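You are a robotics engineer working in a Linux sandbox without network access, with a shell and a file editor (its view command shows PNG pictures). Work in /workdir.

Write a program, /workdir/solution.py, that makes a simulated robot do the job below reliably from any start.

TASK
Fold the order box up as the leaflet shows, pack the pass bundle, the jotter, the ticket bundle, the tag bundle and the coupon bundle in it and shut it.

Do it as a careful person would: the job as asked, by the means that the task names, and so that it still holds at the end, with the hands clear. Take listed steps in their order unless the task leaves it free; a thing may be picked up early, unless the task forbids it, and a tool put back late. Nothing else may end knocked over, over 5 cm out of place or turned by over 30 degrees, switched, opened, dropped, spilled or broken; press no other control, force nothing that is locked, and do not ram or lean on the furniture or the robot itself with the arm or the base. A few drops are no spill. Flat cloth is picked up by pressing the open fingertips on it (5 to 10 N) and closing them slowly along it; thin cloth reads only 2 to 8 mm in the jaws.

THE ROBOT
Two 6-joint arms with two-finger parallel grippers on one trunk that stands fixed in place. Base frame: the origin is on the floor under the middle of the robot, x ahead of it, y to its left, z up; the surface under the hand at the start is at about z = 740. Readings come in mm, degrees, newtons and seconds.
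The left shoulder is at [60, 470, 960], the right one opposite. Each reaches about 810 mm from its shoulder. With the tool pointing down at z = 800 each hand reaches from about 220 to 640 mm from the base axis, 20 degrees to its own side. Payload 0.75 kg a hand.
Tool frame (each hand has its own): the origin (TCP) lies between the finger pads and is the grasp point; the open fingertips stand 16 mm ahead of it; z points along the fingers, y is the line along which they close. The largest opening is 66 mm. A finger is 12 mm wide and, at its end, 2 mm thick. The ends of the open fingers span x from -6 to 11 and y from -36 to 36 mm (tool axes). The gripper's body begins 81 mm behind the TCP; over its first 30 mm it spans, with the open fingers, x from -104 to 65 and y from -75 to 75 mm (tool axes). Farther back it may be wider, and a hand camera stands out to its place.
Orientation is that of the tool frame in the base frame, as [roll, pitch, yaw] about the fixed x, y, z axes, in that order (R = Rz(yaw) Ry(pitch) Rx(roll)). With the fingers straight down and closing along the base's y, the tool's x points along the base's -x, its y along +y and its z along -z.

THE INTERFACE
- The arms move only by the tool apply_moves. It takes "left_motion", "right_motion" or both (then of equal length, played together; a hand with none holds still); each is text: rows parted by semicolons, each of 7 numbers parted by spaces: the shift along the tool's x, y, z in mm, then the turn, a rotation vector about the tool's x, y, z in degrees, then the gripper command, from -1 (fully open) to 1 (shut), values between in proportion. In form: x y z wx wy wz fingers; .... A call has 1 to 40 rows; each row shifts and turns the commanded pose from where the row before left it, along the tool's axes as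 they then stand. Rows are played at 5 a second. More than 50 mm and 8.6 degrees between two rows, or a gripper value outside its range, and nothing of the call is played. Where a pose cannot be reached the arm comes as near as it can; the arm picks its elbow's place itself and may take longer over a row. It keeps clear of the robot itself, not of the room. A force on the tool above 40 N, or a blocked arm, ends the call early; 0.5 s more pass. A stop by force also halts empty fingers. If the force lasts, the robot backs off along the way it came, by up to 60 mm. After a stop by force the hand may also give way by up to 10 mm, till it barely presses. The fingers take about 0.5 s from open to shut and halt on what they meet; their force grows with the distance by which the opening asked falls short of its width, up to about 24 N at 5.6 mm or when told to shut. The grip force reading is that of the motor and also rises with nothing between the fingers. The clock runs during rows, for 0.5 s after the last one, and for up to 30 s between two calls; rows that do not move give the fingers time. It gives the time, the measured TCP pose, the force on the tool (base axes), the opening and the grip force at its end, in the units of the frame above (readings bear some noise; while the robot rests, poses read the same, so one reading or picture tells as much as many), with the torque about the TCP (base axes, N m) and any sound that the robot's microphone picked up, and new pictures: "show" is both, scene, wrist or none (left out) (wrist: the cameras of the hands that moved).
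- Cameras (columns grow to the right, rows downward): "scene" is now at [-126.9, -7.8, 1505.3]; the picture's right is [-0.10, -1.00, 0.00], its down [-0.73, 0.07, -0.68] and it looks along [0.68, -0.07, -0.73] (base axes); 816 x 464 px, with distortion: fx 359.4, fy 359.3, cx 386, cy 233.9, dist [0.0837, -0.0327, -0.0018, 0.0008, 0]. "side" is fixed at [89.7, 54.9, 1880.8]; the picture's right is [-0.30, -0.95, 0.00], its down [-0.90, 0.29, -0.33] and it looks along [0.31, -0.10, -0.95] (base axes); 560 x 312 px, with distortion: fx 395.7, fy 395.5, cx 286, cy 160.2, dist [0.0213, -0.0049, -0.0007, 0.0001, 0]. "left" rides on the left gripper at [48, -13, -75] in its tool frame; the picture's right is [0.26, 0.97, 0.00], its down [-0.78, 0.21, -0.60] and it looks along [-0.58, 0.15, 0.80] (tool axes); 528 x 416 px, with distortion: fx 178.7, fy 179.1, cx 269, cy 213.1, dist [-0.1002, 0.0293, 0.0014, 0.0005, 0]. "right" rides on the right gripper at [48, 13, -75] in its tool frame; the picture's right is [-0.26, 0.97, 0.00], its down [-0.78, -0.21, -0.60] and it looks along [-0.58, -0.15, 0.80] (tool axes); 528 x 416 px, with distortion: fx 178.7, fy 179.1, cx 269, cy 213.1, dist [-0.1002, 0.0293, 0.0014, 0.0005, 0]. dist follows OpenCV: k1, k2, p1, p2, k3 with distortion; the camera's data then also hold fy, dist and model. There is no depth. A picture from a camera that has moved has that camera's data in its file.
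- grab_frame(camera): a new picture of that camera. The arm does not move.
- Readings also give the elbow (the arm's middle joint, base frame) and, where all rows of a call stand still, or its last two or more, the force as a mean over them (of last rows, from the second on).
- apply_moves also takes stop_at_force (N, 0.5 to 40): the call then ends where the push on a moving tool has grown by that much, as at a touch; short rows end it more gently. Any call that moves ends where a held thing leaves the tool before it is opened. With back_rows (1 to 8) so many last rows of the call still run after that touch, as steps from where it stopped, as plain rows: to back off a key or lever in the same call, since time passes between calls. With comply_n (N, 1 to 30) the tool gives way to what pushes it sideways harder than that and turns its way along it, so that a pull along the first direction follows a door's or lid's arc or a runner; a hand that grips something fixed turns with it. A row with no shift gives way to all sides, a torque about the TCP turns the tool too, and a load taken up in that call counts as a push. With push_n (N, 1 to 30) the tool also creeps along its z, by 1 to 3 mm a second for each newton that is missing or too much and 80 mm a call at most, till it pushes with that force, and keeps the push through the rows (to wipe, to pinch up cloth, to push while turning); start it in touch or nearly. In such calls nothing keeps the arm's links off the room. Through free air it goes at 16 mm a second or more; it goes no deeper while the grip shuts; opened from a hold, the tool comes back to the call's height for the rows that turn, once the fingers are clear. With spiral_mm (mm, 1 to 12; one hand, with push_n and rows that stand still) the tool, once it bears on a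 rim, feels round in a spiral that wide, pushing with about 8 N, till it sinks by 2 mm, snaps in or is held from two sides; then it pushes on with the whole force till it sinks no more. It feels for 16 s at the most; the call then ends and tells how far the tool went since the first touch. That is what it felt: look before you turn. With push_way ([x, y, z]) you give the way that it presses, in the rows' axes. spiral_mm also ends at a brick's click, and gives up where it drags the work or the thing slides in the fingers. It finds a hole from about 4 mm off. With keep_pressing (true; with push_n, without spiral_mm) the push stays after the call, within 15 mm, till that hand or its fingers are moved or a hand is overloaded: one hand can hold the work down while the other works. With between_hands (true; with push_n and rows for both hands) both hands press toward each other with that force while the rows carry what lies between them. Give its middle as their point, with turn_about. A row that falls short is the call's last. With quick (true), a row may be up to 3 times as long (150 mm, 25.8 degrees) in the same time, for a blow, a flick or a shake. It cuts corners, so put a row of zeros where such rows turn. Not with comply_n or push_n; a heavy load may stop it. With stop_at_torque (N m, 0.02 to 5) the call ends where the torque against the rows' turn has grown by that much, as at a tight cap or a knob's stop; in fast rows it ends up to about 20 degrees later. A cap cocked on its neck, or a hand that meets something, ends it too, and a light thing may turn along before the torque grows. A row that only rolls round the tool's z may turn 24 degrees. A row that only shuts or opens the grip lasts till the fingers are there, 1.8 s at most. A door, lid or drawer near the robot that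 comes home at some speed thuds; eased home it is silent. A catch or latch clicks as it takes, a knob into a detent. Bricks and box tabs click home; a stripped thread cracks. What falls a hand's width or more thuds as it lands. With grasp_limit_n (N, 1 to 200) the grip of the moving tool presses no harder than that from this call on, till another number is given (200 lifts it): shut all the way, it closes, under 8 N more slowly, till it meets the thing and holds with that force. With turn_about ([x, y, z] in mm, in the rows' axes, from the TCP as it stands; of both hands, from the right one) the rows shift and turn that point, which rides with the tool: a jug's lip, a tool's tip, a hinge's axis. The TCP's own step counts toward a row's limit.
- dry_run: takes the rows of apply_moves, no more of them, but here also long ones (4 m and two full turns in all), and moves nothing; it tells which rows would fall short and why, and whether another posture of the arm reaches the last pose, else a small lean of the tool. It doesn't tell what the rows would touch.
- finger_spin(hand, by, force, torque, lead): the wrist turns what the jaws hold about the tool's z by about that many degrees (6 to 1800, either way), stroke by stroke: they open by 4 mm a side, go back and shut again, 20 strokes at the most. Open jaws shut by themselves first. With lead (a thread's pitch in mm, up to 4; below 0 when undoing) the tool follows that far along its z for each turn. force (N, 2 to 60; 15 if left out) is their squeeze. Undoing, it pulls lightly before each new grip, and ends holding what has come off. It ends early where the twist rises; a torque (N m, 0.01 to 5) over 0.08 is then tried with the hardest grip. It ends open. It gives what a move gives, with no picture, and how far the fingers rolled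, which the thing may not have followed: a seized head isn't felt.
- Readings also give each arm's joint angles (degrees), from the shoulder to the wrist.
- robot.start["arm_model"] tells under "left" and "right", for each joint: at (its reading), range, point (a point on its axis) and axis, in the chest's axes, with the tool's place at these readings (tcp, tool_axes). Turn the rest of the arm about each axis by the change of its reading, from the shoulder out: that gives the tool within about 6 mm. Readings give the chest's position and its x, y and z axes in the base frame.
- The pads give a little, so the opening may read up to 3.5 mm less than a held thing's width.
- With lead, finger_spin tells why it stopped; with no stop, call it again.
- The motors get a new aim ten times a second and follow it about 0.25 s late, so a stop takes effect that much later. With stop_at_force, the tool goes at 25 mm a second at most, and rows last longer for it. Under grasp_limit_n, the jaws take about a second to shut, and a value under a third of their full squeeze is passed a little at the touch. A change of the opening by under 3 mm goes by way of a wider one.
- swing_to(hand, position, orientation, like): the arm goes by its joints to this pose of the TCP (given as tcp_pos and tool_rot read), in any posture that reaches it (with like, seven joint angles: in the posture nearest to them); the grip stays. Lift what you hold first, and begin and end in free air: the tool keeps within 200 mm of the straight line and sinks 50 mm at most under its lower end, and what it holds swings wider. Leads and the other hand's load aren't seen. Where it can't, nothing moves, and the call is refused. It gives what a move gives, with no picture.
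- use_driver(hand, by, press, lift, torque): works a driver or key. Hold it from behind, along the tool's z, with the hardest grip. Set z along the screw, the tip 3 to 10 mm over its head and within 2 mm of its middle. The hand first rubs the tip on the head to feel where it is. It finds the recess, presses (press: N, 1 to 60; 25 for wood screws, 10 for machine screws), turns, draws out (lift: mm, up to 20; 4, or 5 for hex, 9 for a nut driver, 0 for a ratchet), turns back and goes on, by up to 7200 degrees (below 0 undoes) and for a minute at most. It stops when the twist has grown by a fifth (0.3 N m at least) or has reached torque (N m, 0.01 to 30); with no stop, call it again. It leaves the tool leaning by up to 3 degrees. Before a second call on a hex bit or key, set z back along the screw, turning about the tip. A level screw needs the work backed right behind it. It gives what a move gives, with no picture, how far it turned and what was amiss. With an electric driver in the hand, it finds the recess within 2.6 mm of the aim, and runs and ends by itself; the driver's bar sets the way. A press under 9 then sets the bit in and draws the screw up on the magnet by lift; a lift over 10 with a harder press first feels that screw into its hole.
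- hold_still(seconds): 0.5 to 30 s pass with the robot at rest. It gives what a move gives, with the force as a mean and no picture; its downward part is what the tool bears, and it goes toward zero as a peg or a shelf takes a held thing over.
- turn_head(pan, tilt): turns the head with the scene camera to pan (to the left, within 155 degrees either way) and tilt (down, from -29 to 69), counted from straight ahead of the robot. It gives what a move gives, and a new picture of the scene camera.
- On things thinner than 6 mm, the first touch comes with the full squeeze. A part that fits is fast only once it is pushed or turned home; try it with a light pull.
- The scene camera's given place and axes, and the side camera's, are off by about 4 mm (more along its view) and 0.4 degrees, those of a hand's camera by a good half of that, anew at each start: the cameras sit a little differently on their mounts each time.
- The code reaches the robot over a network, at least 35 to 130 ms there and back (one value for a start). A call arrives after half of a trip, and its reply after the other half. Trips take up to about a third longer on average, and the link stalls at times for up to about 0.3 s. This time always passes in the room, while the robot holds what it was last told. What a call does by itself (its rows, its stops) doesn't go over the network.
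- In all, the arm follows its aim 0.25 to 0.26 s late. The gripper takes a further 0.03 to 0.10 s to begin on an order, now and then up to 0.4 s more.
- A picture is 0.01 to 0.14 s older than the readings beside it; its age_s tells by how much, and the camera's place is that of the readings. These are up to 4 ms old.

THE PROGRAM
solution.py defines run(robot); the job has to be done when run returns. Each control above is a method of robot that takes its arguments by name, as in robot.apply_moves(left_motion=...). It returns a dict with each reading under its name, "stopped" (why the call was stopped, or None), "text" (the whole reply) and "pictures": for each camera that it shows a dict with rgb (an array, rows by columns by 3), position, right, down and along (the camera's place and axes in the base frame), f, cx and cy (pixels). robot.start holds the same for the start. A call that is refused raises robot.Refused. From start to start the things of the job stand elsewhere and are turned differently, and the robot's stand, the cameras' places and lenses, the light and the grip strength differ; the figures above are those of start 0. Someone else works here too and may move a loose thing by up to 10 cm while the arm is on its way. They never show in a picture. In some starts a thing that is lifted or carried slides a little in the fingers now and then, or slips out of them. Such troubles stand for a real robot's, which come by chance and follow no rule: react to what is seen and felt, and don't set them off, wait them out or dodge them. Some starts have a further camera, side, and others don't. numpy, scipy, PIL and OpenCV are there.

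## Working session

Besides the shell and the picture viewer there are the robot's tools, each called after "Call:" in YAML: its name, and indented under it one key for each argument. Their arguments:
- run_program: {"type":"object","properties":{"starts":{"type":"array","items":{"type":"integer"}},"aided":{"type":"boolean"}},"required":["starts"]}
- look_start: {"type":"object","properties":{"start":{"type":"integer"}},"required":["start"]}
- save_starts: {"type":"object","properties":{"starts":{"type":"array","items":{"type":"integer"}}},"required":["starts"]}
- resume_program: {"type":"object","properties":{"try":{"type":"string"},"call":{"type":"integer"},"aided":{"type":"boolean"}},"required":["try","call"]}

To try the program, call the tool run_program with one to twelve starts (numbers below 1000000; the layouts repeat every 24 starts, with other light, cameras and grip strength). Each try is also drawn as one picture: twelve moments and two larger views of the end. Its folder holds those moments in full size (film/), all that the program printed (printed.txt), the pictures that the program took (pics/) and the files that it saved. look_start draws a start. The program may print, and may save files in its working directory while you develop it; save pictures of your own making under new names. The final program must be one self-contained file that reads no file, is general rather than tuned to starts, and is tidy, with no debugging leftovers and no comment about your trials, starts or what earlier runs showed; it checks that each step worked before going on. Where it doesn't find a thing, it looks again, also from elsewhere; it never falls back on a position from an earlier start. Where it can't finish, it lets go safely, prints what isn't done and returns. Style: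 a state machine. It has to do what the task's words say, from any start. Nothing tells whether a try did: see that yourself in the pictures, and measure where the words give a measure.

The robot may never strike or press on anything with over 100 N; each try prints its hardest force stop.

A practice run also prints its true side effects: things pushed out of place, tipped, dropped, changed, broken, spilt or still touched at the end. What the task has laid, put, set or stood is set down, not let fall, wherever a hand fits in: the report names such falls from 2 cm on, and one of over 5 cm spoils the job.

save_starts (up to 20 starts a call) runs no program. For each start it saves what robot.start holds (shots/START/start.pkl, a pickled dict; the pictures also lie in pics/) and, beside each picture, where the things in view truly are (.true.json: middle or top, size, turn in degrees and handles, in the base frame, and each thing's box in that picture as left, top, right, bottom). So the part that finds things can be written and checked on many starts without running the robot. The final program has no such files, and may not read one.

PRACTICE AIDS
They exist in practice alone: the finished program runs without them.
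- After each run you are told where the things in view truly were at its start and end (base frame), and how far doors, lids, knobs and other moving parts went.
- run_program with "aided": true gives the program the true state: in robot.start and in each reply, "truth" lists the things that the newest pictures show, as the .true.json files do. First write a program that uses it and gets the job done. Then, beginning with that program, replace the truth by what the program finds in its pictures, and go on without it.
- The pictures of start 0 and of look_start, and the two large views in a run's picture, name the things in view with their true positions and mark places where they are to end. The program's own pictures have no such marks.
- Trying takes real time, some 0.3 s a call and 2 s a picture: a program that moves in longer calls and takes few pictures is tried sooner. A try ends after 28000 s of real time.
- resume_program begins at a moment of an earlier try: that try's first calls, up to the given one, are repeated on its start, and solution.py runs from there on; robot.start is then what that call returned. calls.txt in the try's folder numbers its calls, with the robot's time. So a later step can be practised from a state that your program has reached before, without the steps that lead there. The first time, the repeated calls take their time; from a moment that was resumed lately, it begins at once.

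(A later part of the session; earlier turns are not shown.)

```bash
cd /workdir && cat src/c_vision.py
```

```text
# ------------------------------------------------------------------ seeing

class View:
    """One picture with its camera's data and the arms' readings."""

    def __init__(self, camera, picture, reply):
        self.camera = camera
        self.rgb = np.asarray(picture["rgb"])
        self.position = np.array(picture["position"], float)
        self.axes = np.array([picture["right"], picture["down"], picture["along"]], float).T
        self.focal = vec(picture["f"], picture.get("fy", picture["f"]))
        self.centre = vec(picture["cx"], picture["cy"])
        self.dist = picture.get("dist", [0] * 5)
        self.tools = {hand: read_pose(reply, hand) for hand in HANDS}
        self.joints = {hand: joint_angles(hand, *self.tools[hand]) for hand in HANDS}
        self.gaps = {hand: reply[hand + "_finger_gap"] for hand in HANDS}
        smooth = cv2.GaussianBlur(self.rgb.astype(np.float32), (0, 0), 0.7)
        self.light = smooth.mean(2)
        self.warmth = (smooth[..., 0] - smooth[..., 2]) / (3 * self.light + 30)

    def project(self, pose, points):
        local = (points - pose[0]) @ pose[1]
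        depth = np.maximum(local[..., 2], 1)
        x, y = local[..., 0] / depth, local[..., 1] / depth
        k1, k2, p1, p2, k3 = self.dist
        r2 = np.minimum(x * x + y * y, 5)
        scale = 1 + r2 * (k1 + r2 * (k2 + r2 * k3))
        u = x * scale + 2 * p1 * x * y + p2 * (r2 + 2 * x * x)
        v = y * scale + 2 * p2 * x * y + p1 * (r2 + 2 * y * y)
        return np.stack([u, v], -1) * self.focal + self.centre

    def shows(self, pose, points, border=4):
        pixels = self.project(pose, points)
        size = vec(*self.light.shape[::-1])
        ahead = unit(points - pose[0]) @ pose[1][:, 2] > 0.45
        return ahead & (pixels > border).all(-1) & (pixels < size - 1 - border).all(-1)


def sample(image, pixels):
    return map_coordinates(image, [pixels[..., 1], pixels[..., 0]], order=1, mode="nearest")


def hand_spheres(gap):
    """The gripper as spheres (x, y, z, radius) in its tool frame."""
    spheres = [(0, y, -93, 24) for y in (-60, -30, 0, 30, 60)]
    spheres += [(0, 0, z, 38) for z in (-120, -155, -190)]
    spheres += [(-50, 0, -120, 24), (-84, 0, -116, 30)]
    for s in (-1, 1):
        for z in (13, 7, 0, -8, -17, -27, -38, -50, -65):
            taper = min(16 - z, 70) / 74
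            spheres.append((3, s * (gap / 2 + 1 + 8 * taper), z, 5.5 + 15 * taper))
    return np.array(spheres, float)


PLACE, ANGLES = slice(0, 3), slice(3, 17)
ARM = {"left": slice(17, 26), "right": slice(26, 35)}
MOUNT = {"left": slice(35, 41), "right": slice(41, 47), "scene": slice(47, 53), "side": slice(53, 59)}
JITTER = vec(0.15, 0.15, 0.15, 0.06, 0.06, 0.06)
EDGE_NOISE, EDGE_BIAS = 0.8, 0.5


def slot(name):
    return 2 + NAMES.index(name)


class Estimate:
    """Box place, crease angles and the errors of arms and cameras, with their covariance.

    It is kept up to date by fitting the model's outline to the card's outline in pictures.
    """

    def __init__(self):
        self.x = np.zeros(59)
        self.x[:2] = 400, 40
        spread = np.zeros(59)
        spread[PLACE] = 10, 10, 3
        spread[ANGLES] = 0.05
        for hand in HANDS:
            spread[ARM[hand]] = 1.2, 0.6, 0.6, 2.5, 2.5, 2.5, 1.5, 1.5, 1.2
            spread[MOUNT[hand]] = 1.5, 1.5, 2.5, 0.2, 0.2, 0.2
        for camera in ("scene", "side"):
            spread[MOUNT[camera]] = 3, 3, 6, 0.35, 0.35, 0.35
        self.cov = np.diag(spread**2)

    def take(self, other):
        self.x, self.cov = other.x.copy(), other.cov.copy()
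        return self

    def angle(self, name):
        return self.x[slot(name)]

    def suppose(self, name, angle, spread):
        """Take a crease to be at this angle, give or take the spread."""
        i = slot(name)
        self.x[i] = angle
        self.cov[i, :] = self.cov[:, i] = 0
        self.cov[i, i] = spread**2

    def loosen(self, shift, yaw):
        """Allow for the box having slid and turned."""
        self.cov[PLACE, PLACE] += np.diag([shift**2, shift**2, yaw**2])

    def frames(self, x=None):
        x = self.x if x is None else x
        return panel_frames(x[PLACE], x[ANGLES])

    def arm(self, hand, joints, x=None):
        """Where the tool and the joints truly are at these joint readings."""
        error = (self.x if x is None else x)[ARM[hand]]
        position, axes, points, _ = chain(hand, joints + error[:6])
        return position + error[6:], axes, points + error[6:]

    def reading(self, hand, position, axes):
        """The joint readings at which the tool truly has this pose."""
        error = self.x[ARM[hand]]
        return joint_angles(hand, position - error[6:], axes) - error[:6]

    def camera(self, view, x=None, jitter=np.zeros(6)):
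        x = self.x if x is None else x
        position, axes = view.position, view.axes
        if view.camera in HANDS:
            read_position, read_axes = view.tools[view.camera]
            true_position, true_axes, _ = self.arm(view.camera, view.joints[view.camera], x)
            change = true_axes @ read_axes.T
            position, axes = true_position + change @ (position - read_position), change @ axes
        error = x[MOUNT[view.camera]] + jitter
        return position + axes @ error[:3], axes @ turn(error[3:])

    def robot_hides(self, view, eye, points, margin):
        """Which points lie behind (or in line with) a part of the robot."""
        spheres = []
        for hand in HANDS:
            position, axes, joints = self.arm(hand, view.joints[hand])
            local = hand_spheres(view.gaps[hand])
            if hand == view.camera:
                local = local[local[:, 2] > -70]
            else:
                local = np.vstack([local, (50, 0, -80, 30)])
                local[:, 3] += margin
                for a, b in (joints[1:3], joints[2:4]):
                    spheres += [(*(a + (b - a) * t), 42 + margin) for t in np.linspace(0, 1, 8)]
            spheres += list(np.c_[position + local[:, :3] @ axes.T, local[:, 3] + 1])
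        spheres = np.array(spheres)
        centres = spheres[:, :3] - eye
        along = unit(points - eye) @ centres.T
        miss = (centres**2).sum(1) - along**2
        return ((along > 0) & (miss < spheres[:, 3]**2)).any(1)

    def outline(self, view, x, jitter, reach):
        """The model's edge points that this view should show against something other than card."""
        frames = self.frames(x)
        pose = self.camera(view, x, jitter)
        axes = np.array([frames[name][0] for name in NAMES])[RIM_PANEL]
        origins = np.array([frames[name][1] for name in NAMES])[RIM_PANEL]
        carry = lambda v: np.einsum("nij,nj->ni", axes, v)
        normals, faces = carry(RIM_NORMAL), axes[:, :, 2]
        sight = unit(pose[0] - origins - carry(RIM_POINT))
        facing, edge_on = (faces * sight).sum(1), (normals * sight).sum(1)
        local = RIM_POINT - np.outer(np.sign(facing * edge_on), UP) * CARD / 2
        points = origins + carry(local)
        tangents = np.cross(faces, normals)
        outward = unit(np.cross(tangents, sight))
        outward *= np.sign((outward * normals).sum(1))[:, None]
        keep = view.shows(pose, points)
        scale = np.linalg.norm(points - pose[0], axis=1)[:, None] / view.focal[0]
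        for step in (1.5, 2 + reach / 2):
            rays = unit(points + outward * (0.7 + scale * step) - pose[0])
            keep &= np.isinf(card_depth(frames, pose[0], rays))
        keep &= ~self.robot_hides(view, pose[0], points, 4 + reach / 2)
        keep &= (points[:, 0] - 180) * (pose[0][2] - 833) > (180 - pose[0][0]) * (833 - points[:, 2])
        pixels = view.project(pose, points)
        across = unit(view.project(pose, points + tangents) - pixels)[:, ::-1] * [1, -1]
        across *= np.sign((across * (view.project(pose, points + outward) - pixels)).sum(1))[:, None]
        return RIM_PANEL[keep], local[keep], pixels[keep], across[keep]

    @staticmethod
    def edge_offsets(view, pixels, across, reach):
        """How far out along each normal the card ends, and whether an edge was found there."""
        steps = np.arange(-reach - 1, reach + 1.01, 0.5)
        profile = sample(view.warmth, pixels[:, None] + steps[:, None] * across[:, None])
        drop = profile[:, :-4] - profile[:, 4:]
        steps = steps[2:-2]
        best = (drop * (1 - 0.4 * (steps / reach)**2)).argmax(1)
        peak = drop[np.arange(len(best)), best]
        weight = np.maximum(drop - 0.6 * peak[:, None], 0) * (abs(steps - steps[best, None]) <= 2)
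        offsets = (weight * steps).sum(1) / (weight.sum(1) + 1e-9) + EDGE_BIAS
        return offsets, (peak > 0.03) & (best > 0) & (best < len(steps) - 1)

    def fit(self, views, reaches=(8, 5, 3, 3)):
        """Fit the estimate to the views; gives the share of the outline that then matches."""
        size = len(self.x)
        total = size + 6 * len(views)
        prior = np.zeros((total, total))
        prior[:size, :size] = np.linalg.inv(self.cov)
        prior[size:, size:] = np.diag(np.tile(JITTER, len(views))**-2.0)
        mean = np.r_[self.x, np.zeros(total - size)]
        state = mean.copy()
        for reach in reaches:
            terms = [self.linearise(view, state, size + 6 * k, reach) for k, view in enumerate(views)]
            slopes, offsets, found = (np.concatenate(part) for part in zip(*terms))
            step = np.zeros(total)
            for width in (reach, reach / 2, reach / 4, max(reach / 6, 0.6)):
                misses = offsets - slopes @ step
                weights = found / (1 + (misses / width)**2)**2 / EDGE_NOISE**2
                information = prior + slopes.T @ (slopes * weights[:, None])
                step = np.linalg.solve(information, slopes.T @ (weights * offsets) + prior @ (mean - state))
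            state += step
            self.x = state[:size].copy()
        self.cov = np.linalg.inv(information)[:size, :size]
        return np.sum(found & (abs(misses) < 1.5)) / (len(found) + 1)

    def linearise(self, view, state, first, reach):
        """Edge offsets in one view and their slopes by the state."""
        size, own = len(self.x), slice(first, first + 6)
        panel, local, pixels, across = self.outline(view, state[:size], state[own], reach)

        def placed(s):
            frames = self.frames(s)
            axes = np.array([frames[name][0] for name in NAMES])[panel]
            return np.array([frames[name][1] for name in NAMES])[panel] + np.einsum("nij,nj->ni", axes, local)

        points, pose = placed(state), self.camera(view, state, state[own])
        parts = [PLACE, ANGLES, MOUNT[view.camera], own, ARM.get(view.camera, slice(0, 0))]
        slopes = np.zeros((len(panel), len(state)))
        for i in np.r_[tuple(parts)]:
            nudged = state.copy()
            nudged[i] += 0.01
            if i < ANGLES.stop:
                moved = view.project(pose, placed(nudged))
            else:
                moved = view.project(self.camera(view, nudged, nudged[own]), points)
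            slopes[:, i] = ((moved - pixels) * across).sum(1) / 0.01
        return (slopes, *self.edge_offsets(view, pixels, across, reach))


def top_view(estimate, view, height, xs, ys):
    """The picture redrawn on a level plane (rows along x), and where the plane is seen."""
    points = np.stack([*np.meshgrid(xs, ys, indexing="ij"), np.full((len(xs), len(ys)), height)], -1)
    pose = estimate.camera(view)
    pixels = view.project(pose, points).astype(np.float32)
    seen = view.shows(pose, points, 1)
    seen &= ~estimate.robot_hides(view, pose[0], points.reshape(-1, 3), 8).reshape(seen.shape)
    seen &= (points[..., 0] - 180) * (pose[0][2] - 833) > (180 - pose[0][0]) * (833 - height)
    return cv2.remap(view.rgb, pixels[..., 0], pixels[..., 1], cv2.INTER_LINEAR).astype(np.float32), seen


def find_box(estimate, view, yaws):
    """Place (x, y, yaw) at which the box, folded as estimated, best covers the card seen in a wide view."""
    cell = 5.0
    xs, ys = np.arange(-200, 1100, cell), np.arange(-750, 750, cell)
    rgb, seen = top_view(estimate, view, TABLE, xs, ys)
    warmth = (rgb[..., 0] - rgb[..., 2]) / (rgb.sum(2) + 30)
    middle = seen & (abs(xs - 430) < 200)[:, None] & (abs(ys) < 450)
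    table, card = np.percentile(warmth[middle], (25, 90))
    vote = np.float32((np.clip((warmth - table) / (card - table), 0, 1) * 2 - 1) * seen)
    eye, centre = estimate.camera(view)[0], estimate.x[:2]
    best = (-1, None)
    for yaw in yaws:
        inside = np.zeros((161, 161), np.uint8)
        for name, (axes, origin) in panel_frames((*centre, yaw), estimate.x[ANGLES]).items():
            rays = origin + PANELS[name].corners @ axes[:, :2].T - eye
            shadow = eye[:2] + rays[:, :2] * (TABLE - eye[2]) / rays[:, 2:]
            cv2.fillConvexPoly(inside, np.int32(((shadow - centre) / cell + 80)[:, ::-1] * 16), 1, shift=4)
        shape = np.float32(2.0 * inside - cv2.dilate(inside, np.ones((9, 9), np.uint8)))
        scores = cv2.matchTemplate(vote, shape, cv2.TM_CCORR)
        i, j = np.unravel_index(scores.argmax(), scores.shape)
        score = scores[i, j] / abs(shape).sum()
        if score > best[0]:
            best = score, vec(xs[i + 80], ys[j + 80], wrap(yaw))
    return best[1]
```

```bash
cd /workdir && cat src/d_arm.py src/e_plan.py
```

```text
# ------------------------------------------------------------------ moving

STIFFNESS = vec(1.0, 5.0, 3.5, 1.4, 1.8, 1.0)        # N m per degree
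SAG = vec(0, 0.14, 0.14, 0.45, 0.45, 0)              # degrees per N m of weight
FRICTION = vec(0.14, 0.22, 0.12, 0.13, 0.13, 0.1)    # degrees of lag
LOAD_FRICTION = vec(0.08, 0.08, 0.08, 0.08, 0.08, 0)  # further degrees per N m


class Trouble(Exception):
    """A step did not work out."""


class Stopped(Trouble):
    """The robot cut a move short."""


class Pose:
    """A true tool pose, with the opening and the force that the fingertips are to exert."""

    def __init__(self, position, axes, gap, force=(0, 0, 0)):
        self.position = np.array(position, float)
        self.axes = axes
        self.gap = gap
        self.force = np.array(force, float)

    def but(self, shift=(0, 0, 0), gap=None, force=None):
        return Pose(self.position + shift, self.axes, self.gap if gap is None else gap,
                    self.force if force is None else force)

    def toward(self, other, t):
        axes = self.axes @ turn(rotvec(self.axes.T @ other.axes) * t)
        mix = lambda a, b: a + (b - a) * t
        return Pose(mix(self.position, other.position), axes, mix(self.gap, other.gap),
                    mix(self.force, other.force))

    def tip(self, finger=0):
        return self.position + self.axes @ tip_offset(self.gap, finger)


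def tip_offset(gap, finger):
    """The end of a finger's pad (finger: -1, 1, or 0 for the middle) in the tool frame."""
    return vec(3, finger * gap / 2, FINGER_TIP)


def at_tip(point, axes, gap, finger=0, force=(0, 0, 0)):
    return Pose(point - axes @ tip_offset(gap, finger), axes, gap, force)


def weight_torques(hand, q):
    position, tool, points, axes = chain(hand, q)
    masses = [(1, 0.8, points[1] * 0.35 + points[2] * 0.65), (2, 0.32, points[2] * 0.65 + points[3] * 0.35),
              (3, 0.41, points[2] * 0.17 + points[3] * 0.83), (4, 0.115, points[3] + tool[:, 2] * 45),
              (5, 0.6, position + tool @ vec(-8, 0, -100))]
    torques = np.zeros(6)
    for link, mass, centre in masses:
        torques[:link + 1] += (np.cross(centre - points, -0.00981 * mass * UP) * axes).sum(1)[:link + 1]
    return torques


class Arm:
    """Turns wanted true poses into rows, making up for sag, friction and give."""

    def __init__(self, hand, estimate):
        self.hand = hand
        self.estimate = estimate
        self.goal = self.command = self.strain = None
        self.drag = np.zeros(6)
        self.adrift = True      # whether the robot's commanded pose is known only roughly

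    def aim(self, pose):
        """The pose to command so that the tool comes to the wanted one."""
        q = self.estimate.reading(self.hand, pose.position, pose.axes)
        position, tool, points, axes = chain(self.hand, q)
        levers = position + tool[:, 2] * FINGER_TIP - points
        push = (np.cross(levers, pose.force) * axes).sum(1) / 1000
        weight = weight_torques(self.hand, q)
        strain = q + push / STIFFNESS
        if self.strain is not None:
            self.drag = np.clip(self.drag + (strain - self.strain) / 0.15, -1, 1)
        self.strain = strain
        lag = self.drag * (FRICTION + LOAD_FRICTION * abs(push - weight))
        return chain(self.hand, strain - SAG * weight + lag)[:2]

    def restart(self, pose):
        """Take the arm to be at rest in this pose."""
        self.strain, self.drag, self.adrift = None, np.zeros(6), True
        self.command, self.goal = self.aim(pose), pose

    def row(self, pose):
        """A row toward the pose, and whether it gets there."""
        target, start = Pose(*self.aim(pose), 0), Pose(*self.command, 0)
        count = 1 + int(max(np.linalg.norm(target.position - start.position) / 49,
                            np.linalg.norm(rotvec(start.axes.T @ target.axes)) / 8.4))
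        step = start.toward(target, 1 / count)
        self.command, self.goal = (step.position, step.axes), pose
        return np.r_[(step.position - start.position) @ start.axes, rotvec(start.axes.T @ step.axes),
                     np.clip(1 - 2 * pose.gap / WIDEST, -1, 1)], count == 1

    def route(self, poses, speed, spin):
        """The poses with steps filled in between them."""
        route, before = [], self.goal
        for pose in poses:
            count = 1 + int(max(np.linalg.norm(pose.position - before.position) / speed,
                                np.linalg.norm(rotvec(before.axes.T @ pose.axes)) / spin,
                                np.linalg.norm(pose.force - before.force) / 6) - 1e-6)
            route += [before.toward(pose, k / count) for k in range(1, count + 1)]
            before = pose
        return route


class Rig:
    """The robot with its two arms, its cameras and what they have shown."""

    def __init__(self, robot):
        self.robot = robot
        self.reply = robot.start
        self.estimate = Estimate()
        self.arms = {hand: Arm(hand, self.estimate) for hand in HANDS}
        self.bundles = {}       # where each bundle was last seen
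        self.packed = []
        self.carried = None     # the hand that holds a bundle, and the pose where it took it
        self.outcomes = [{}]    # the crease angles that the last step may have left
        self.focus = 0          # the y, in the box's frame, of the part that is being worked on
        self.clicks = self.seatings = 0

    def note(self, reply):
        self.reply = reply
        self.clicks += sum(line.count("click") for line in reply["text"].splitlines() if line.startswith("heard"))
        return reply

    def now(self, hand):
        """The tool's true pose, from the newest reading."""
        joints = joint_angles(hand, *read_pose(self.reply, hand))
        return Pose(*self.estimate.arm(hand, joints)[:2], self.reply[hand + "_finger_gap"])

    def goal(self, hand):
        return self.arms[hand].goal

    def swing(self, hand, pose):
        """Go to a pose in free air by the joints, which also tells where the command stands."""
        arm = self.arms[hand]
        arm.restart(pose.but(gap=self.reply[hand + "_finger_gap"]))
        position, axes = arm.command
        like = np.insert(joint_angles(hand, position, axes), 2, 0)
        if hand == "left":
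            like *= (-1, 1, 1, 1, -1, 1, -1)
        orientation = Rotation.from_matrix(axes).as_euler("xyz", degrees=True)
        self.note(self.robot.swing_to(hand=hand, position=position.tolist(),
                                      orientation=orientation.tolist(), like=like.tolist()))
        arm.adrift = False

    def move(self, ways, speed=30, spin=6, wait=0, carrying=False, **options):
        """Take each hand through its list of poses, then stay for so many rows."""
        routes = {hand: self.arms[hand].route(poses, speed, spin) for hand, poses in ways.items()}
        for hand, route in routes.items():
            if min(reach_margin(hand, *chain(hand, self.estimate.reading(hand, p.position, p.axes))[:2])
                   for p in route) < 0.5:
                raise Trouble("a pose is out of the %s hand's reach" % hand)
        done, length = 0, max(map(len, routes.values())) + wait
        while done < length:
            texts, reached = {hand: [] for hand in routes}, []
            while done < length and len(reached) < 40:
                rows = {hand: self.arms[hand].row(route[min(done, len(route) - 1)]) for hand, route in routes.items()}
                for hand, (row, _) in rows.items():
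                    texts[hand].append(" ".join("%.4f" % v for v in row))
                done += all(there for _, there in rows.values())
                reached.append(done)
            reply = self.note(self.robot.apply_moves(
                **{hand + "_motion": ";".join(rows) for hand, rows in texts.items()}, **options))
            stop = reply["stopped"] or ("out of reach" if "out of reach" in reply["text"] else "")
            if stop:
                for hand in routes:
                    self.arms[hand].restart(self.now(hand))
                if carrying or "left the tool" not in stop:
                    raise Stopped(stop)
                row = re.search(r"row (\d+)", stop)
                done = min(reached[int(row[1]) - 1] if row else done, length - 1)

    def view(self, camera):
        reply = self.robot.grab_frame(camera=camera)
        return View(camera, reply["pictures"][camera], self.reply)


# ---------------------------------------------------------- choosing poses

SIDE_OF = {"left": 1, "right": -1}
OTHER = {"left": "right", "right": "left"}
PLATE_X, PLATE_Z = 185.0, 846.0       # the robot's own deck, with the margin that it keeps
LEAFLET_X, LEAFLET_Y = 598.0, 320.0


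def pointing(closing, lean=(0, 0, 0)):
    """Tool axes with y along the closing line, pointing down, then turned by the lean."""
    y = unit(np.array(closing, float))
    return turn(lean) @ np.array([np.cross(y, -UP), y, -UP]).T


def heading(hand, point):
    d = point - SHOULDER[hand]
    return np.arctan2(d[1], d[0]) / RAD


def leaning(direction, lean):
    """Tool axes with the fingers pointing down and, by the lean, along the direction."""
    return rz(direction) @ ry(-lean) @ DOWN


def resting_on(point, axes, gap, force):
    """The pose in which the lowest corner of the fingertips lies level with the point."""
    return at_tip(point + UP * 5 * abs(axes[2, 0]), axes, gap, 0, (0, 0, -force))


def looking(hand, target, distance, tilt, direction, roll=0):
    """A pose from which the hand's camera sees the target just beside the fingers."""
    axes = leaning(direction, tilt) @ rz(roll)
    sight = axes @ unit(vec(-0.2, 0.08 * SIDE_OF[hand], 1))
    eye = target - sight * distance
    return within_reach(hand, Pose(eye - axes @ vec(48, -13 * SIDE_OF[hand], -75), axes, WIDEST))


def spheres_of(poses, fingers=True):
    """The gripper's spheres in the room for each of the poses."""
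    every = []
    for pose in poses:
        local = np.vstack([hand_spheres(pose.gap), (45, 0, -90, 23)])
        local = local[local[:, 2] < (99 if fingers else -60)]
        every.append(np.c_[pose.position + local[:, :3] @ pose.axes.T, local[:, 3]])
    return np.vstack(every)


def gap_between(a, b):
    return (cdist(a[:, :3], b[:, :3]) - a[:, 3:] - b[:, 3]).min()


def card_spheres(frames):
    return np.vstack([np.c_[origin + PANELS[name].grid @ axes.T, np.full(len(PANELS[name].grid), 2)]
                      for name, (axes, origin) in frames.items()])


def ease(hand, poses, obstacles):
    """The least room (in mm, reach counted alike) that the gripper's body has along the poses."""
    body = spheres_of(poses, fingers=False)
    x, y, z, radius = body.T
    deck = np.hypot(np.maximum(x - PLATE_X, 0), np.maximum(z - PLATE_Z, 0)) - radius
    leaflet = np.maximum((LEAFLET_X + 0.55 * (z - TABLE) - x) * 0.87, abs(y) - LEAFLET_Y) - radius
    reach = min(reach_margin(hand, pose.position, pose.axes) for pose in poses)
    return min(deck.min(), leaflet.min(), (z - TABLE - radius).min(), gap_between(body, obstacles), 3 * reach - 9)


def ranked(rig, hand, ways, enough=20):
    """(score, poses) for each way, given as (cost, poses); the best first."""
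    obstacles = card_spheres(rig.estimate.frames())
    scored = [(min(ease(hand, poses, obstacles), enough) - cost, poses) for cost, poses in ways]
    return sorted(scored, key=lambda pair: -pair[0])


def choose(rig, ways):
    """One of its ways for each hand, such that they have most room, also from each other."""
    best = {hand: ranked(rig, hand, options)[:12] for hand, options in ways.items()}
    for hand, options in best.items():
        if options[0][0] < -12:
            raise Trouble("the %s hand has no room" % hand)
    if len(best) == 1:
        say("  choose", {h: round(o[0][0]) for h, o in best.items()})
        return {hand: options[0][1] for hand, options in best.items()}
    shapes = {hand: [spheres_of(poses) for _, poses in options] for hand, options in best.items()}
    pairs = [(left[0] + right[0] + 2 * min(gap_between(a, b), 25), left[1], right[1], left[0], right[0], gap_between(a, b))
             for left, a in zip(best["left"], shapes["left"]) for right, b in zip(best["right"], shapes["right"])]
    _, left, right, *rest = max(pairs, key=lambda pair: pair[0])
    say("  choose", vec(*rest))
    return {"left": left, "right": right}


def within_reach(hand, pose):
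    """The pose, drawn toward the shoulder if the arm would have to stretch for it."""
    wrist = pose.position - pose.axes[:, 2] * HAND - SHOULDER[hand]
    return pose.but(-unit(wrist * (1, 1, 0)) * max(np.linalg.norm(wrist) - 590, 0))


def transit(hand, start, end, step=400):
    """Poses along the straight line, with the tool turning as the joints would turn it."""
    a, b = (joint_angles(hand, pose.position, pose.axes) for pose in (start, end))
    count = 1 + int(max(abs(b - a).max() / 30, np.linalg.norm(end.position - start.position) / step))
    between = [Pose(start.position + (end.position - start.position) * t, chain(hand, a + (b - a) * t)[1], end.gap)
               for t in np.arange(1, count) / count]
    return [within_reach(hand, pose) for pose in between] + [end]


def travel(rig, targets, height=130):
    """Take the hands up, across and down to the targets, the fingertips at least so high on the way."""
    def above(hand, pose):
        return within_reach(hand, pose.but(UP * max(TABLE + height - pose.tip()[2], 0), force=(0, 0, 0)))
    ways = {}
    for hand, target in targets.items():
        start = above(hand, rig.goal(hand))
        if rig.arms[hand].adrift:
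            rig.move({hand: [start]})
            rig.swing(hand, start)
        ways[hand] = [start, *transit(hand, start, above(hand, target)), target]
    rig.move(ways, speed=40, spin=8)
```

```bash
cd /workdir && cat src/f_steps.py src/g_fold.py
```

```text
# ------------------------------------------------- watching and placing the box

CAMERAS = ("scene", *HANDS)
FITTING = 0.7               # the least share of the outline that matches where the estimate is right


class Moved(Trouble):
    """The box is not where it was."""


def rest_pose(hand):
    return Pose((330, SIDE_OF[hand] * 430, 1020), DOWN, WIDEST)


def rest(rig):
    travel(rig, {hand: rest_pose(hand) for hand in HANDS})


def box_axes(rig):
    return rz(rig.estimate.x[2])


def box_point(rig, x, y, z):
    return vec(*rig.estimate.x[:2], TABLE) + box_axes(rig) @ vec(x, y, z)


def best_fit(rig, views, guesses=({},), reaches=(12, 8, 5, 3, 3)):
    """Of the guesses (crease angles by name) the one that fits the views best: its match and its estimate."""
    trials = []
    for guess in guesses:
        trial = Estimate().take(rig.estimate)
        for name, angle in guess.items():
            trial.suppose(name, angle, 8)
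        trials.append((trial.fit(views, reaches) - 0.004 * len(trials), trial))
    say("  fit", vec(*[100 * match for match, _ in trials]), describe(max(trials, key=lambda pair: pair[0])[1]), true_state(rig))
    return max(trials, key=lambda pair: pair[0])


def search_box(rig, guesses=({},)):
    """Find the box anew from the head, with the hands out of the way."""
    rest(rig)
    view = rig.view("scene")
    rig.estimate.x[PLACE] = find_box(rig.estimate, view, rig.estimate.x[2] + np.arange(-180, 180, 4))
    rig.estimate.loosen(10, 3)
    match, trial = best_fit(rig, [view], guesses, (8, 5, 3, 3))
    if match < FITTING:
        raise Moved("the box is not to be seen as it should be")
    rig.estimate.take(trial)


def calibrate(rig):
    """Learn the errors of each arm from how the flat blank looks to its camera in several postures."""
    for hand in HANDS:
        fitted = 0
        for x, y, distance, tilt, swivel, roll in (
                (0, 90, 330, 10, 0, 0), (-40, 120, 230, 5, 0, 70), (40, 120, 230, 5, 0, -70),
                (0, 110, 230, 35, 30, 0), (-60, 60, 230, 30, -35, 0)):
            target = box_point(rig, x, y if hand == "left" else -y - 60, 0)
            pose = looking(hand, target, distance, tilt, heading(hand, target) + swivel, roll)
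            if reach_margin(hand, pose.position, pose.axes) < 4:
                continue
            travel(rig, {hand: pose})
            rig.move({hand: [pose]})
            match, trial = best_fit(rig, [rig.view(hand)], reaches=(24, 16, 10, 5, 3, 3)[fitted > 1:])
            if match < FITTING:
                raise Moved("the %s hand does not see the blank where it should be" % hand)
            rig.estimate.take(trial)
            fitted += 1
        travel(rig, {hand: rest_pose(hand)})


def stand_back(rig):
    """Take both hands out of the way, to where their cameras see the part of the box that is being worked on."""
    poses = {}
    for hand in HANDS:
        target = box_point(rig, 0, 70 * SIDE_OF[hand] + rig.focus, 0)
        poses[hand] = looking(hand, target, 290, 25, heading(hand, target) - 15 * SIDE_OF[hand])
    travel(rig, poses)


def inspect(rig):
    """See where the box is now, and which of the outcomes of the last step has come about."""
    rig.estimate.loosen(5, 2)
    for attempt in range(2):
        stand_back(rig)
        match, trial = best_fit(rig, [rig.view(camera) for camera in CAMERAS], rig.outcomes, (16, 10, 5, 3, 3))
        if match > FITTING:
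            rig.estimate.take(trial)
            rig.outcomes = [{}]
            return
        if attempt == 0:
            search_box(rig, rig.outcomes)
    raise Moved("the box is not to be seen as it should be")


def confirm_box(rig):
    """Make sure that the box has stayed where it was while the hands were on their way."""
    trial = Estimate().take(rig.estimate)
    trial.loosen(5, 2)
    match = trial.fit([rig.view("scene")], (6, 3, 3))
    shift = abs(trial.x - rig.estimate.x)[PLACE]
    say("  confirm %.2f" % match, shift)
    if match < 0.55 or (shift > (5, 5, 2.5)).any():
        raise Moved("the box has been moved")


def hover(pose, height=15):
    return pose.but(UP * height, force=(0, 0, 0))


def shortfall(rig, hand):
    """How far, on the level, the hand has come to rest off its goal."""
    return (rig.goal(hand).position - rig.now(hand).position) * (1, 1, 0)


def take_places(rig, ways, heights={}):
    """Bring each hand down from above to the first pose of its way."""
    travel(rig, {hand: hover(poses[0], heights.get(hand, 15)) for hand, poses in ways.items()})
    confirm_box(rig)
    rig.move({hand: [hover(poses[0], 0), poses[0]] for hand, poses in ways.items()}, speed=5)


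def let_go(rig, hand):
    rig.move({hand: [hover(rig.goal(hand), 0), hover(rig.goal(hand))]})


def slide_places(start, end):
    count = 2 + int(max(np.linalg.norm((end - start)[:2]) / 10, abs(end - start)[2] / 2.5))
    return [start + (end - start) * t for t in np.linspace(0, 1, count)]


def slide_spots(rig):
    """For each hand the spots (cost, x, y) where the card lies flat and free."""
    if rig.packed:
        return {"left": [(0, 0, -125), (2, -50, -125)], "right": [(0, 0, -275), (2, -40, -275)]}
    front = [(0, 0, 120), (2, -50, 120), (2, 50, 120)] if rig.estimate.angle("front") < 5 else []
    return {"left": front + [(3, 0, 50), (4, -40, 40), (4, 40, 40)],
            "right": [(0, 0, -200), (2, -60, -200), (2, 60, -200), (4, 0, -130), (4, 0, -270)]}


def slide_box(rig, place, press=9):
    """Press a fingertip of each hand on the flat card and slide the box over the table to the place."""
    places = slide_places(rig.estimate.x[PLACE], place)
    options = {hand: [] for hand in HANDS}
    for hand, spots in slide_spots(rig).items():
        for (cost, x, y), lean in product(spots, (0, 10, 20, 30, 38)):
            points = [vec(*p[:2], TABLE) + rz(p[2]) @ vec(x, y, CARD) for p in places]
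            drag = unit(points[-1] - points[0]) * press * 0.6
            poses = [resting_on(point, leaning(heading(hand, np.mean(points, 0)), lean), 0, press) for point in points]
            options[hand].append((cost + abs(lean - 10) / 5, poses[:1] + [pose.but(force=pose.force + drag) for pose in poses]))
    ways = choose(rig, options)
    take_places(rig, ways)
    rig.move({hand: poses[1:] for hand, poses in ways.items()})
    rig.move({hand: [poses[-1].but(shortfall(rig, hand))] for hand, poses in ways.items()}, speed=4)
    rig.estimate.x[PLACE] = place
    rig.estimate.loosen(6, 2)
    rig.move({hand: [poses[-1].but(force=(0, 0, -press)), hover(poses[-1], 0), hover(poses[-1])]
              for hand, poses in ways.items()})


# ------------------------------------------------------------------ folding

CREASE = 0.004 / 176        # N m per degree for each mm of a crease
SET_FROM, SET_SHARE = 12, 0.55      # a crease keeps this share of what it is bent beyond that angle
BASE_SPOTS = {hand: [(0, 0, 55 * s), (1, -20, 70 * s), (2, 0, 110 * s)] for hand, s in SIDE_OF.items()}
LID_SPOTS = [(0, 0, -160), (2, 0, -150), (4, 0, -125)]

Fold = namedtuple("Fold", "hand along width length peak dwell raised folded spots")
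FOLDS = {
    ("side", NEAR): Fold("right", -55, 51.1, 176, 150, 8, 5, 80, BASE_SPOTS["left"]),
    ("side", FAR): Fold("left", 60, 51.1, 176, 150, 8, 5, 80, BASE_SPOTS["right"]),
    "top": Fold("left", 0, 55.9, 176, 85, 0, 3.5, 20, BASE_SPOTS["right"]),
    ("wing", NEAR): Fold("right", -250, 43.4, 165, 158, 8, 5, 85, LID_SPOTS),
    ("wing", FAR): Fold("right", -250, 43.4, 165, 158, 8, 5, 85, LID_SPOTS),
    "flap": Fold("right", 0, 43.3, 174, 158, 8, 5, 80, LID_SPOTS),
}
EARS = [("ear", side, end) for end in (FRONT, BACK) for side in (NEAR, FAR)]
FRONT_SHUT = {"front": 90, "top": 90, "inner": 90}


def hinge_frame(rig, name, along):
    """A point on the crease, and the directions outward, along the crease and up off the parent."""
    panel = PANELS[name]
    axes, origin = rig.estimate.frames()[panel.parent]
    axis = axes @ panel.axis
    return origin + axes @ (panel.hinge + abs(panel.axis) * along), np.cross(axes[:, 2], axis), axis, axes[:, 2]


def holds(rig, hand, spots, force=20):
    """Ways to press the open fingertips on the flat card at one of the spots (cost, x, y)."""
    ways = []
    for (cost, x, y), lean, swivel in product(spots, (10, 20, 30, 38), (0, -20, 20, -40, 40)):
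        point = box_point(rig, x, y, CARD)
        pose = resting_on(point, leaning(heading(hand, point) + swivel, lean), 56, force)
        ways.append((cost + abs(lean - 20) / 5 + abs(swivel) / 15, [pose]))
    return ways


def pinches(rig, name):
    """Ways to stand one fingertip behind the crease, pinch the flat panel's edge with the other and tip it up."""
    fold = FOLDS[name]
    inset = 6.0 if fold.width > 50 else 8.0
    span = fold.width + inset
    hinge, out, axis, _ = hinge_frame(rig, name, fold.along)

    def way(flip, pitch):
        foot = hinge - out * inset + UP * (CARD / 2 + 5 * abs(np.sin(pitch * RAD)))

        def pose(tilt, gap, force=0, height=0):
            axes = turn(axis * tilt) @ pointing(out * flip, out * pitch)
            return at_tip(foot + UP * height, axes, min(gap, WIDEST), -flip, (0, 0, -force))
        return [pose(-2.2, span + 5, 19), pose(-2.2, span - 7, 19).but(out * 3), pose(36, span - 7, 19).but(out * 1.5),
                pose(36, span + 7, 5), pose(36, span + 7, 0, 20)]

    return [(abs(pitch) / 3, way(flip, pitch)) for flip in (1, -1) for pitch in (0, 8, -8, 16, -16)]


def pinch_up(rig, name):
    """Bend a flat panel up far enough to get a fingertip under its edge."""
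    hand = FOLDS[name].hand
    ways = choose(rig, {hand: pinches(rig, name)})
    take_places(rig, ways)
    say("  pinch", name, shortfall(rig, hand) @ box_axes(rig))
    rig.outcomes = [{name: 10}]
    rig.move({hand: ways[hand][1:2]}, wait=1)
    say("  pinched", shortfall(rig, hand) @ box_axes(rig), rig.reply[hand + "_finger_gap"], rig.reply[hand + "_grip_force"])
    rig.move({hand: ways[hand][2:3]})
    rig.move({hand: ways[hand][3:]})


def sweeps(rig, name, overlap=11):
    """Ways to carry a raised panel over with the pad of the outer finger."""
    fold = FOLDS[name]
    hinge, out, axis, up = hinge_frame(rig, name, fold.along)
    start = rig.estimate.angle(name)

    def way(flip, pitch):
        axes = pointing(out * flip, out * pitch)
        poses = []
        for angle in np.linspace(start, fold.peak, 2 + int((fold.peak - start) / 9)):
            radial, inward = (turn(axis * angle) @ v for v in (out, up))
            strain = angle - max(start, SET_SHARE * (angle - SET_FROM))
            force = inward * 1000 * CREASE * fold.length * strain / (fold.width - overlap / 2)
            force -= radial * np.interp(angle, (50, 90), (4, 0))
            point = hinge - inward * CARD / 2
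            point += radial * fold.width - up * overlap if angle < 90 else radial * (fold.width - overlap)
            point[2] = max(point[2], TABLE + 1.5 + 5 * abs(axes[2, 0]))
            poses.append(at_tip(point, axes, WIDEST, flip, force))
        return [poses[0].but(out * 6, force=(0, 0, 0))] + poses

    return [(abs(pitch) / 4, way(flip, pitch)) for flip in (1, -1) for pitch in (0, 10, -10, 20, -20, 30, -30)]


def fold_over(rig, name):
    """Fold a raised panel over beyond its angle and hold it there till the crease has set."""
    fold = FOLDS[name]
    hand, holder = fold.hand, OTHER[fold.hand]
    ways = choose(rig, {hand: sweeps(rig, name), holder: holds(rig, holder, fold.spots)})
    poses = ways[hand]
    take_places(rig, ways)
    kept = (SET_SHARE + 0.09 * (fold.dwell > 0)) * (fold.peak - SET_FROM)
    ears = {ear: -4 for ear in EARS if PANELS[ear].parent == name}
    rig.outcomes = [{name: angle, **ears} for angle in (kept, kept / 2, 5)]
    rig.move({hand: poses[1:]}, speed=8, wait=5 * fold.dwell)
    probe(rig, (hand,), "peak")
    back = int(len(poses) * max(kept - 25, 0) / fold.peak)
    rig.move({hand: [pose.but(force=(0, 0, 0)) for pose in poses[back:][::-1]]}, speed=10)
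    let_go(rig, holder)


def ear_turns(rig, name, peak=148, radius=36):
    """Ways to take an ear between the fingers from above and turn it about its crease."""
    _, side, end = name
    box = box_axes(rig)
    start = rig.estimate.angle(name)
    hinge = box_point(rig, side * (SIDE_X + 1), end * EAR_Y, 22)

    def way(flip, pitch, lean):
        def pose(angle, gap):
            turned = box @ rz(side * end * angle)
            axes = ry(-lean) @ turned @ pointing((flip, 0, 0), (pitch, 0, 0))
            return at_tip(hinge + turned @ vec(0, end * radius, 0), axes, gap)
        return [pose(start, 36), *[pose(angle, 0) for angle in np.linspace(start, peak, 12)],
                pose(110, 0), pose(84, 0), pose(84, 24)]

    return [(abs(pitch) / 3 + lean, way(flip, pitch, lean))
            for flip in (1, -1) for pitch in (0, 10, -10) for lean in (0, 3, 6)]


def turn_ear(rig, name):
    hand = "left" if name[2] == FRONT else "right"
    holder = OTHER[hand]
    ways = choose(rig, {hand: ear_turns(rig, name), holder: holds(rig, holder, BASE_SPOTS[holder])})
    poses = ways[hand]
    take_places(rig, ways, {hand: 45})
    rig.outcomes = [{name: angle} for angle in (83, 40, 0)]
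    rig.move({hand: poses[1:2]}, wait=2)
    say("  ear", name, rig.reply[hand + "_finger_gap"])
    if rig.reply[hand + "_finger_gap"] < 0.8:
        raise Trouble("the fingers missed an ear")
    rig.move({hand: poses[2:-3]}, spin=7, wait=25)
    rig.move({hand: poses[-3:-1]}, spin=7)
    rig.move({hand: [poses[-1], hover(poses[-1], 45)]}, speed=15)
    let_go(rig, holder)


def front_rolls(rig):
    """Ways to scoop the front wall up, roll the inner wall over and squeeze it home."""
    box = box_axes(rig)

    def way(flip, pitch):
        def pose(y, z, tilt, gap, push=0, down=0):
            axes = box @ rx(-tilt) @ pointing((0, flip, 0), (0, pitch, 0))
            return at_tip(box_point(rig, 0, y, z), axes, gap, -flip, box @ vec(0, -push, -down))
        return [pose(207, 5, 40, 0), pose(183, 5, 40, 0), pose(172, 25, 40, 0, 1), pose(158, 48, 40, 0, 2),
                pose(135, 68, 42, 0, 2), pose(108, 79, 46, 0, 2), pose(86, 80, 50, 58, 2), pose(59, 78, 50, 52, 5),
                pose(54, 66, 37, 49, 4), pose(51, 53, 24, 46, 3, 3), pose(53, 37, 12, 41, 3, 7), pose(61, 23, 3, 32, 2, 10),
                pose(71, 15, 0, 22, 2, 10), pose(88, 14, 0, 0, 1, 3), pose(88, 8, 0, 0, 1, 16), pose(74, 14, 0, 30)]

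    return [(abs(pitch) / 3, way(flip, pitch)) for flip in (1, -1) for pitch in (0, 10, -10)]


def roll_front(rig):
    """Raise the front wall over the ears and turn the inner wall down behind them."""
    ways = choose(rig, {"left": front_rolls(rig), "right": holds(rig, "right", BASE_SPOTS["right"])})
    poses = ways["left"]
    take_places(rig, ways)
    rig.clicks = 0
    caught = {name: 90 for name in (("side", NEAR), ("side", FAR), *EARS[:2])}
    rig.outcomes = [{**FRONT_SHUT, **caught}, {"front": 50, "top": 40, "inner": 52}, {"front": 1, "top": 32, "inner": 1}]
    rig.move({"left": poses[1:7]}, speed=7)
    rig.move({"left": poses[7:12]}, speed=5)
    probe(rig, ("right",), "rolled")
    rig.move({"left": poses[12:14]}, speed=3, wait=8)
    probe(rig, ("right",), "squeezed")
    rig.move({"left": poses[14:15]}, wait=5)
    rig.move({"left": [poses[15], hover(poses[15], 60)]}, speed=8)
    let_go(rig, "right")
    say("  clicks", rig.clicks)


def seat_front(rig):
    """Press on top of the front wall till the inner wall's tabs are home in the base."""
    point = box_point(rig, 0, WALL_Y - 4.5, WALL_HEIGHT + CARD)
    ways = choose(rig, {"left": [
        (abs(pitch) / 3, [at_tip(point, box_axes(rig) @ pointing((flip, 0, 0), (0, pitch, 0)), 60, 0, (0, 0, -8))])
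        for flip in (1, -1) for pitch in (0, 10, -10)]})
    take_places(rig, ways)
    rig.outcomes = [FRONT_SHUT, {"front": 50, "top": 40, "inner": 52}]
    for force in (14, 20, 28):
        rig.move({"left": [ways["left"][0].but(force=(0, 0, -force))]}, wait=2)
        say("  seat", force, rig.clicks)
    let_go(rig, "left")
    rig.seatings += 1
```

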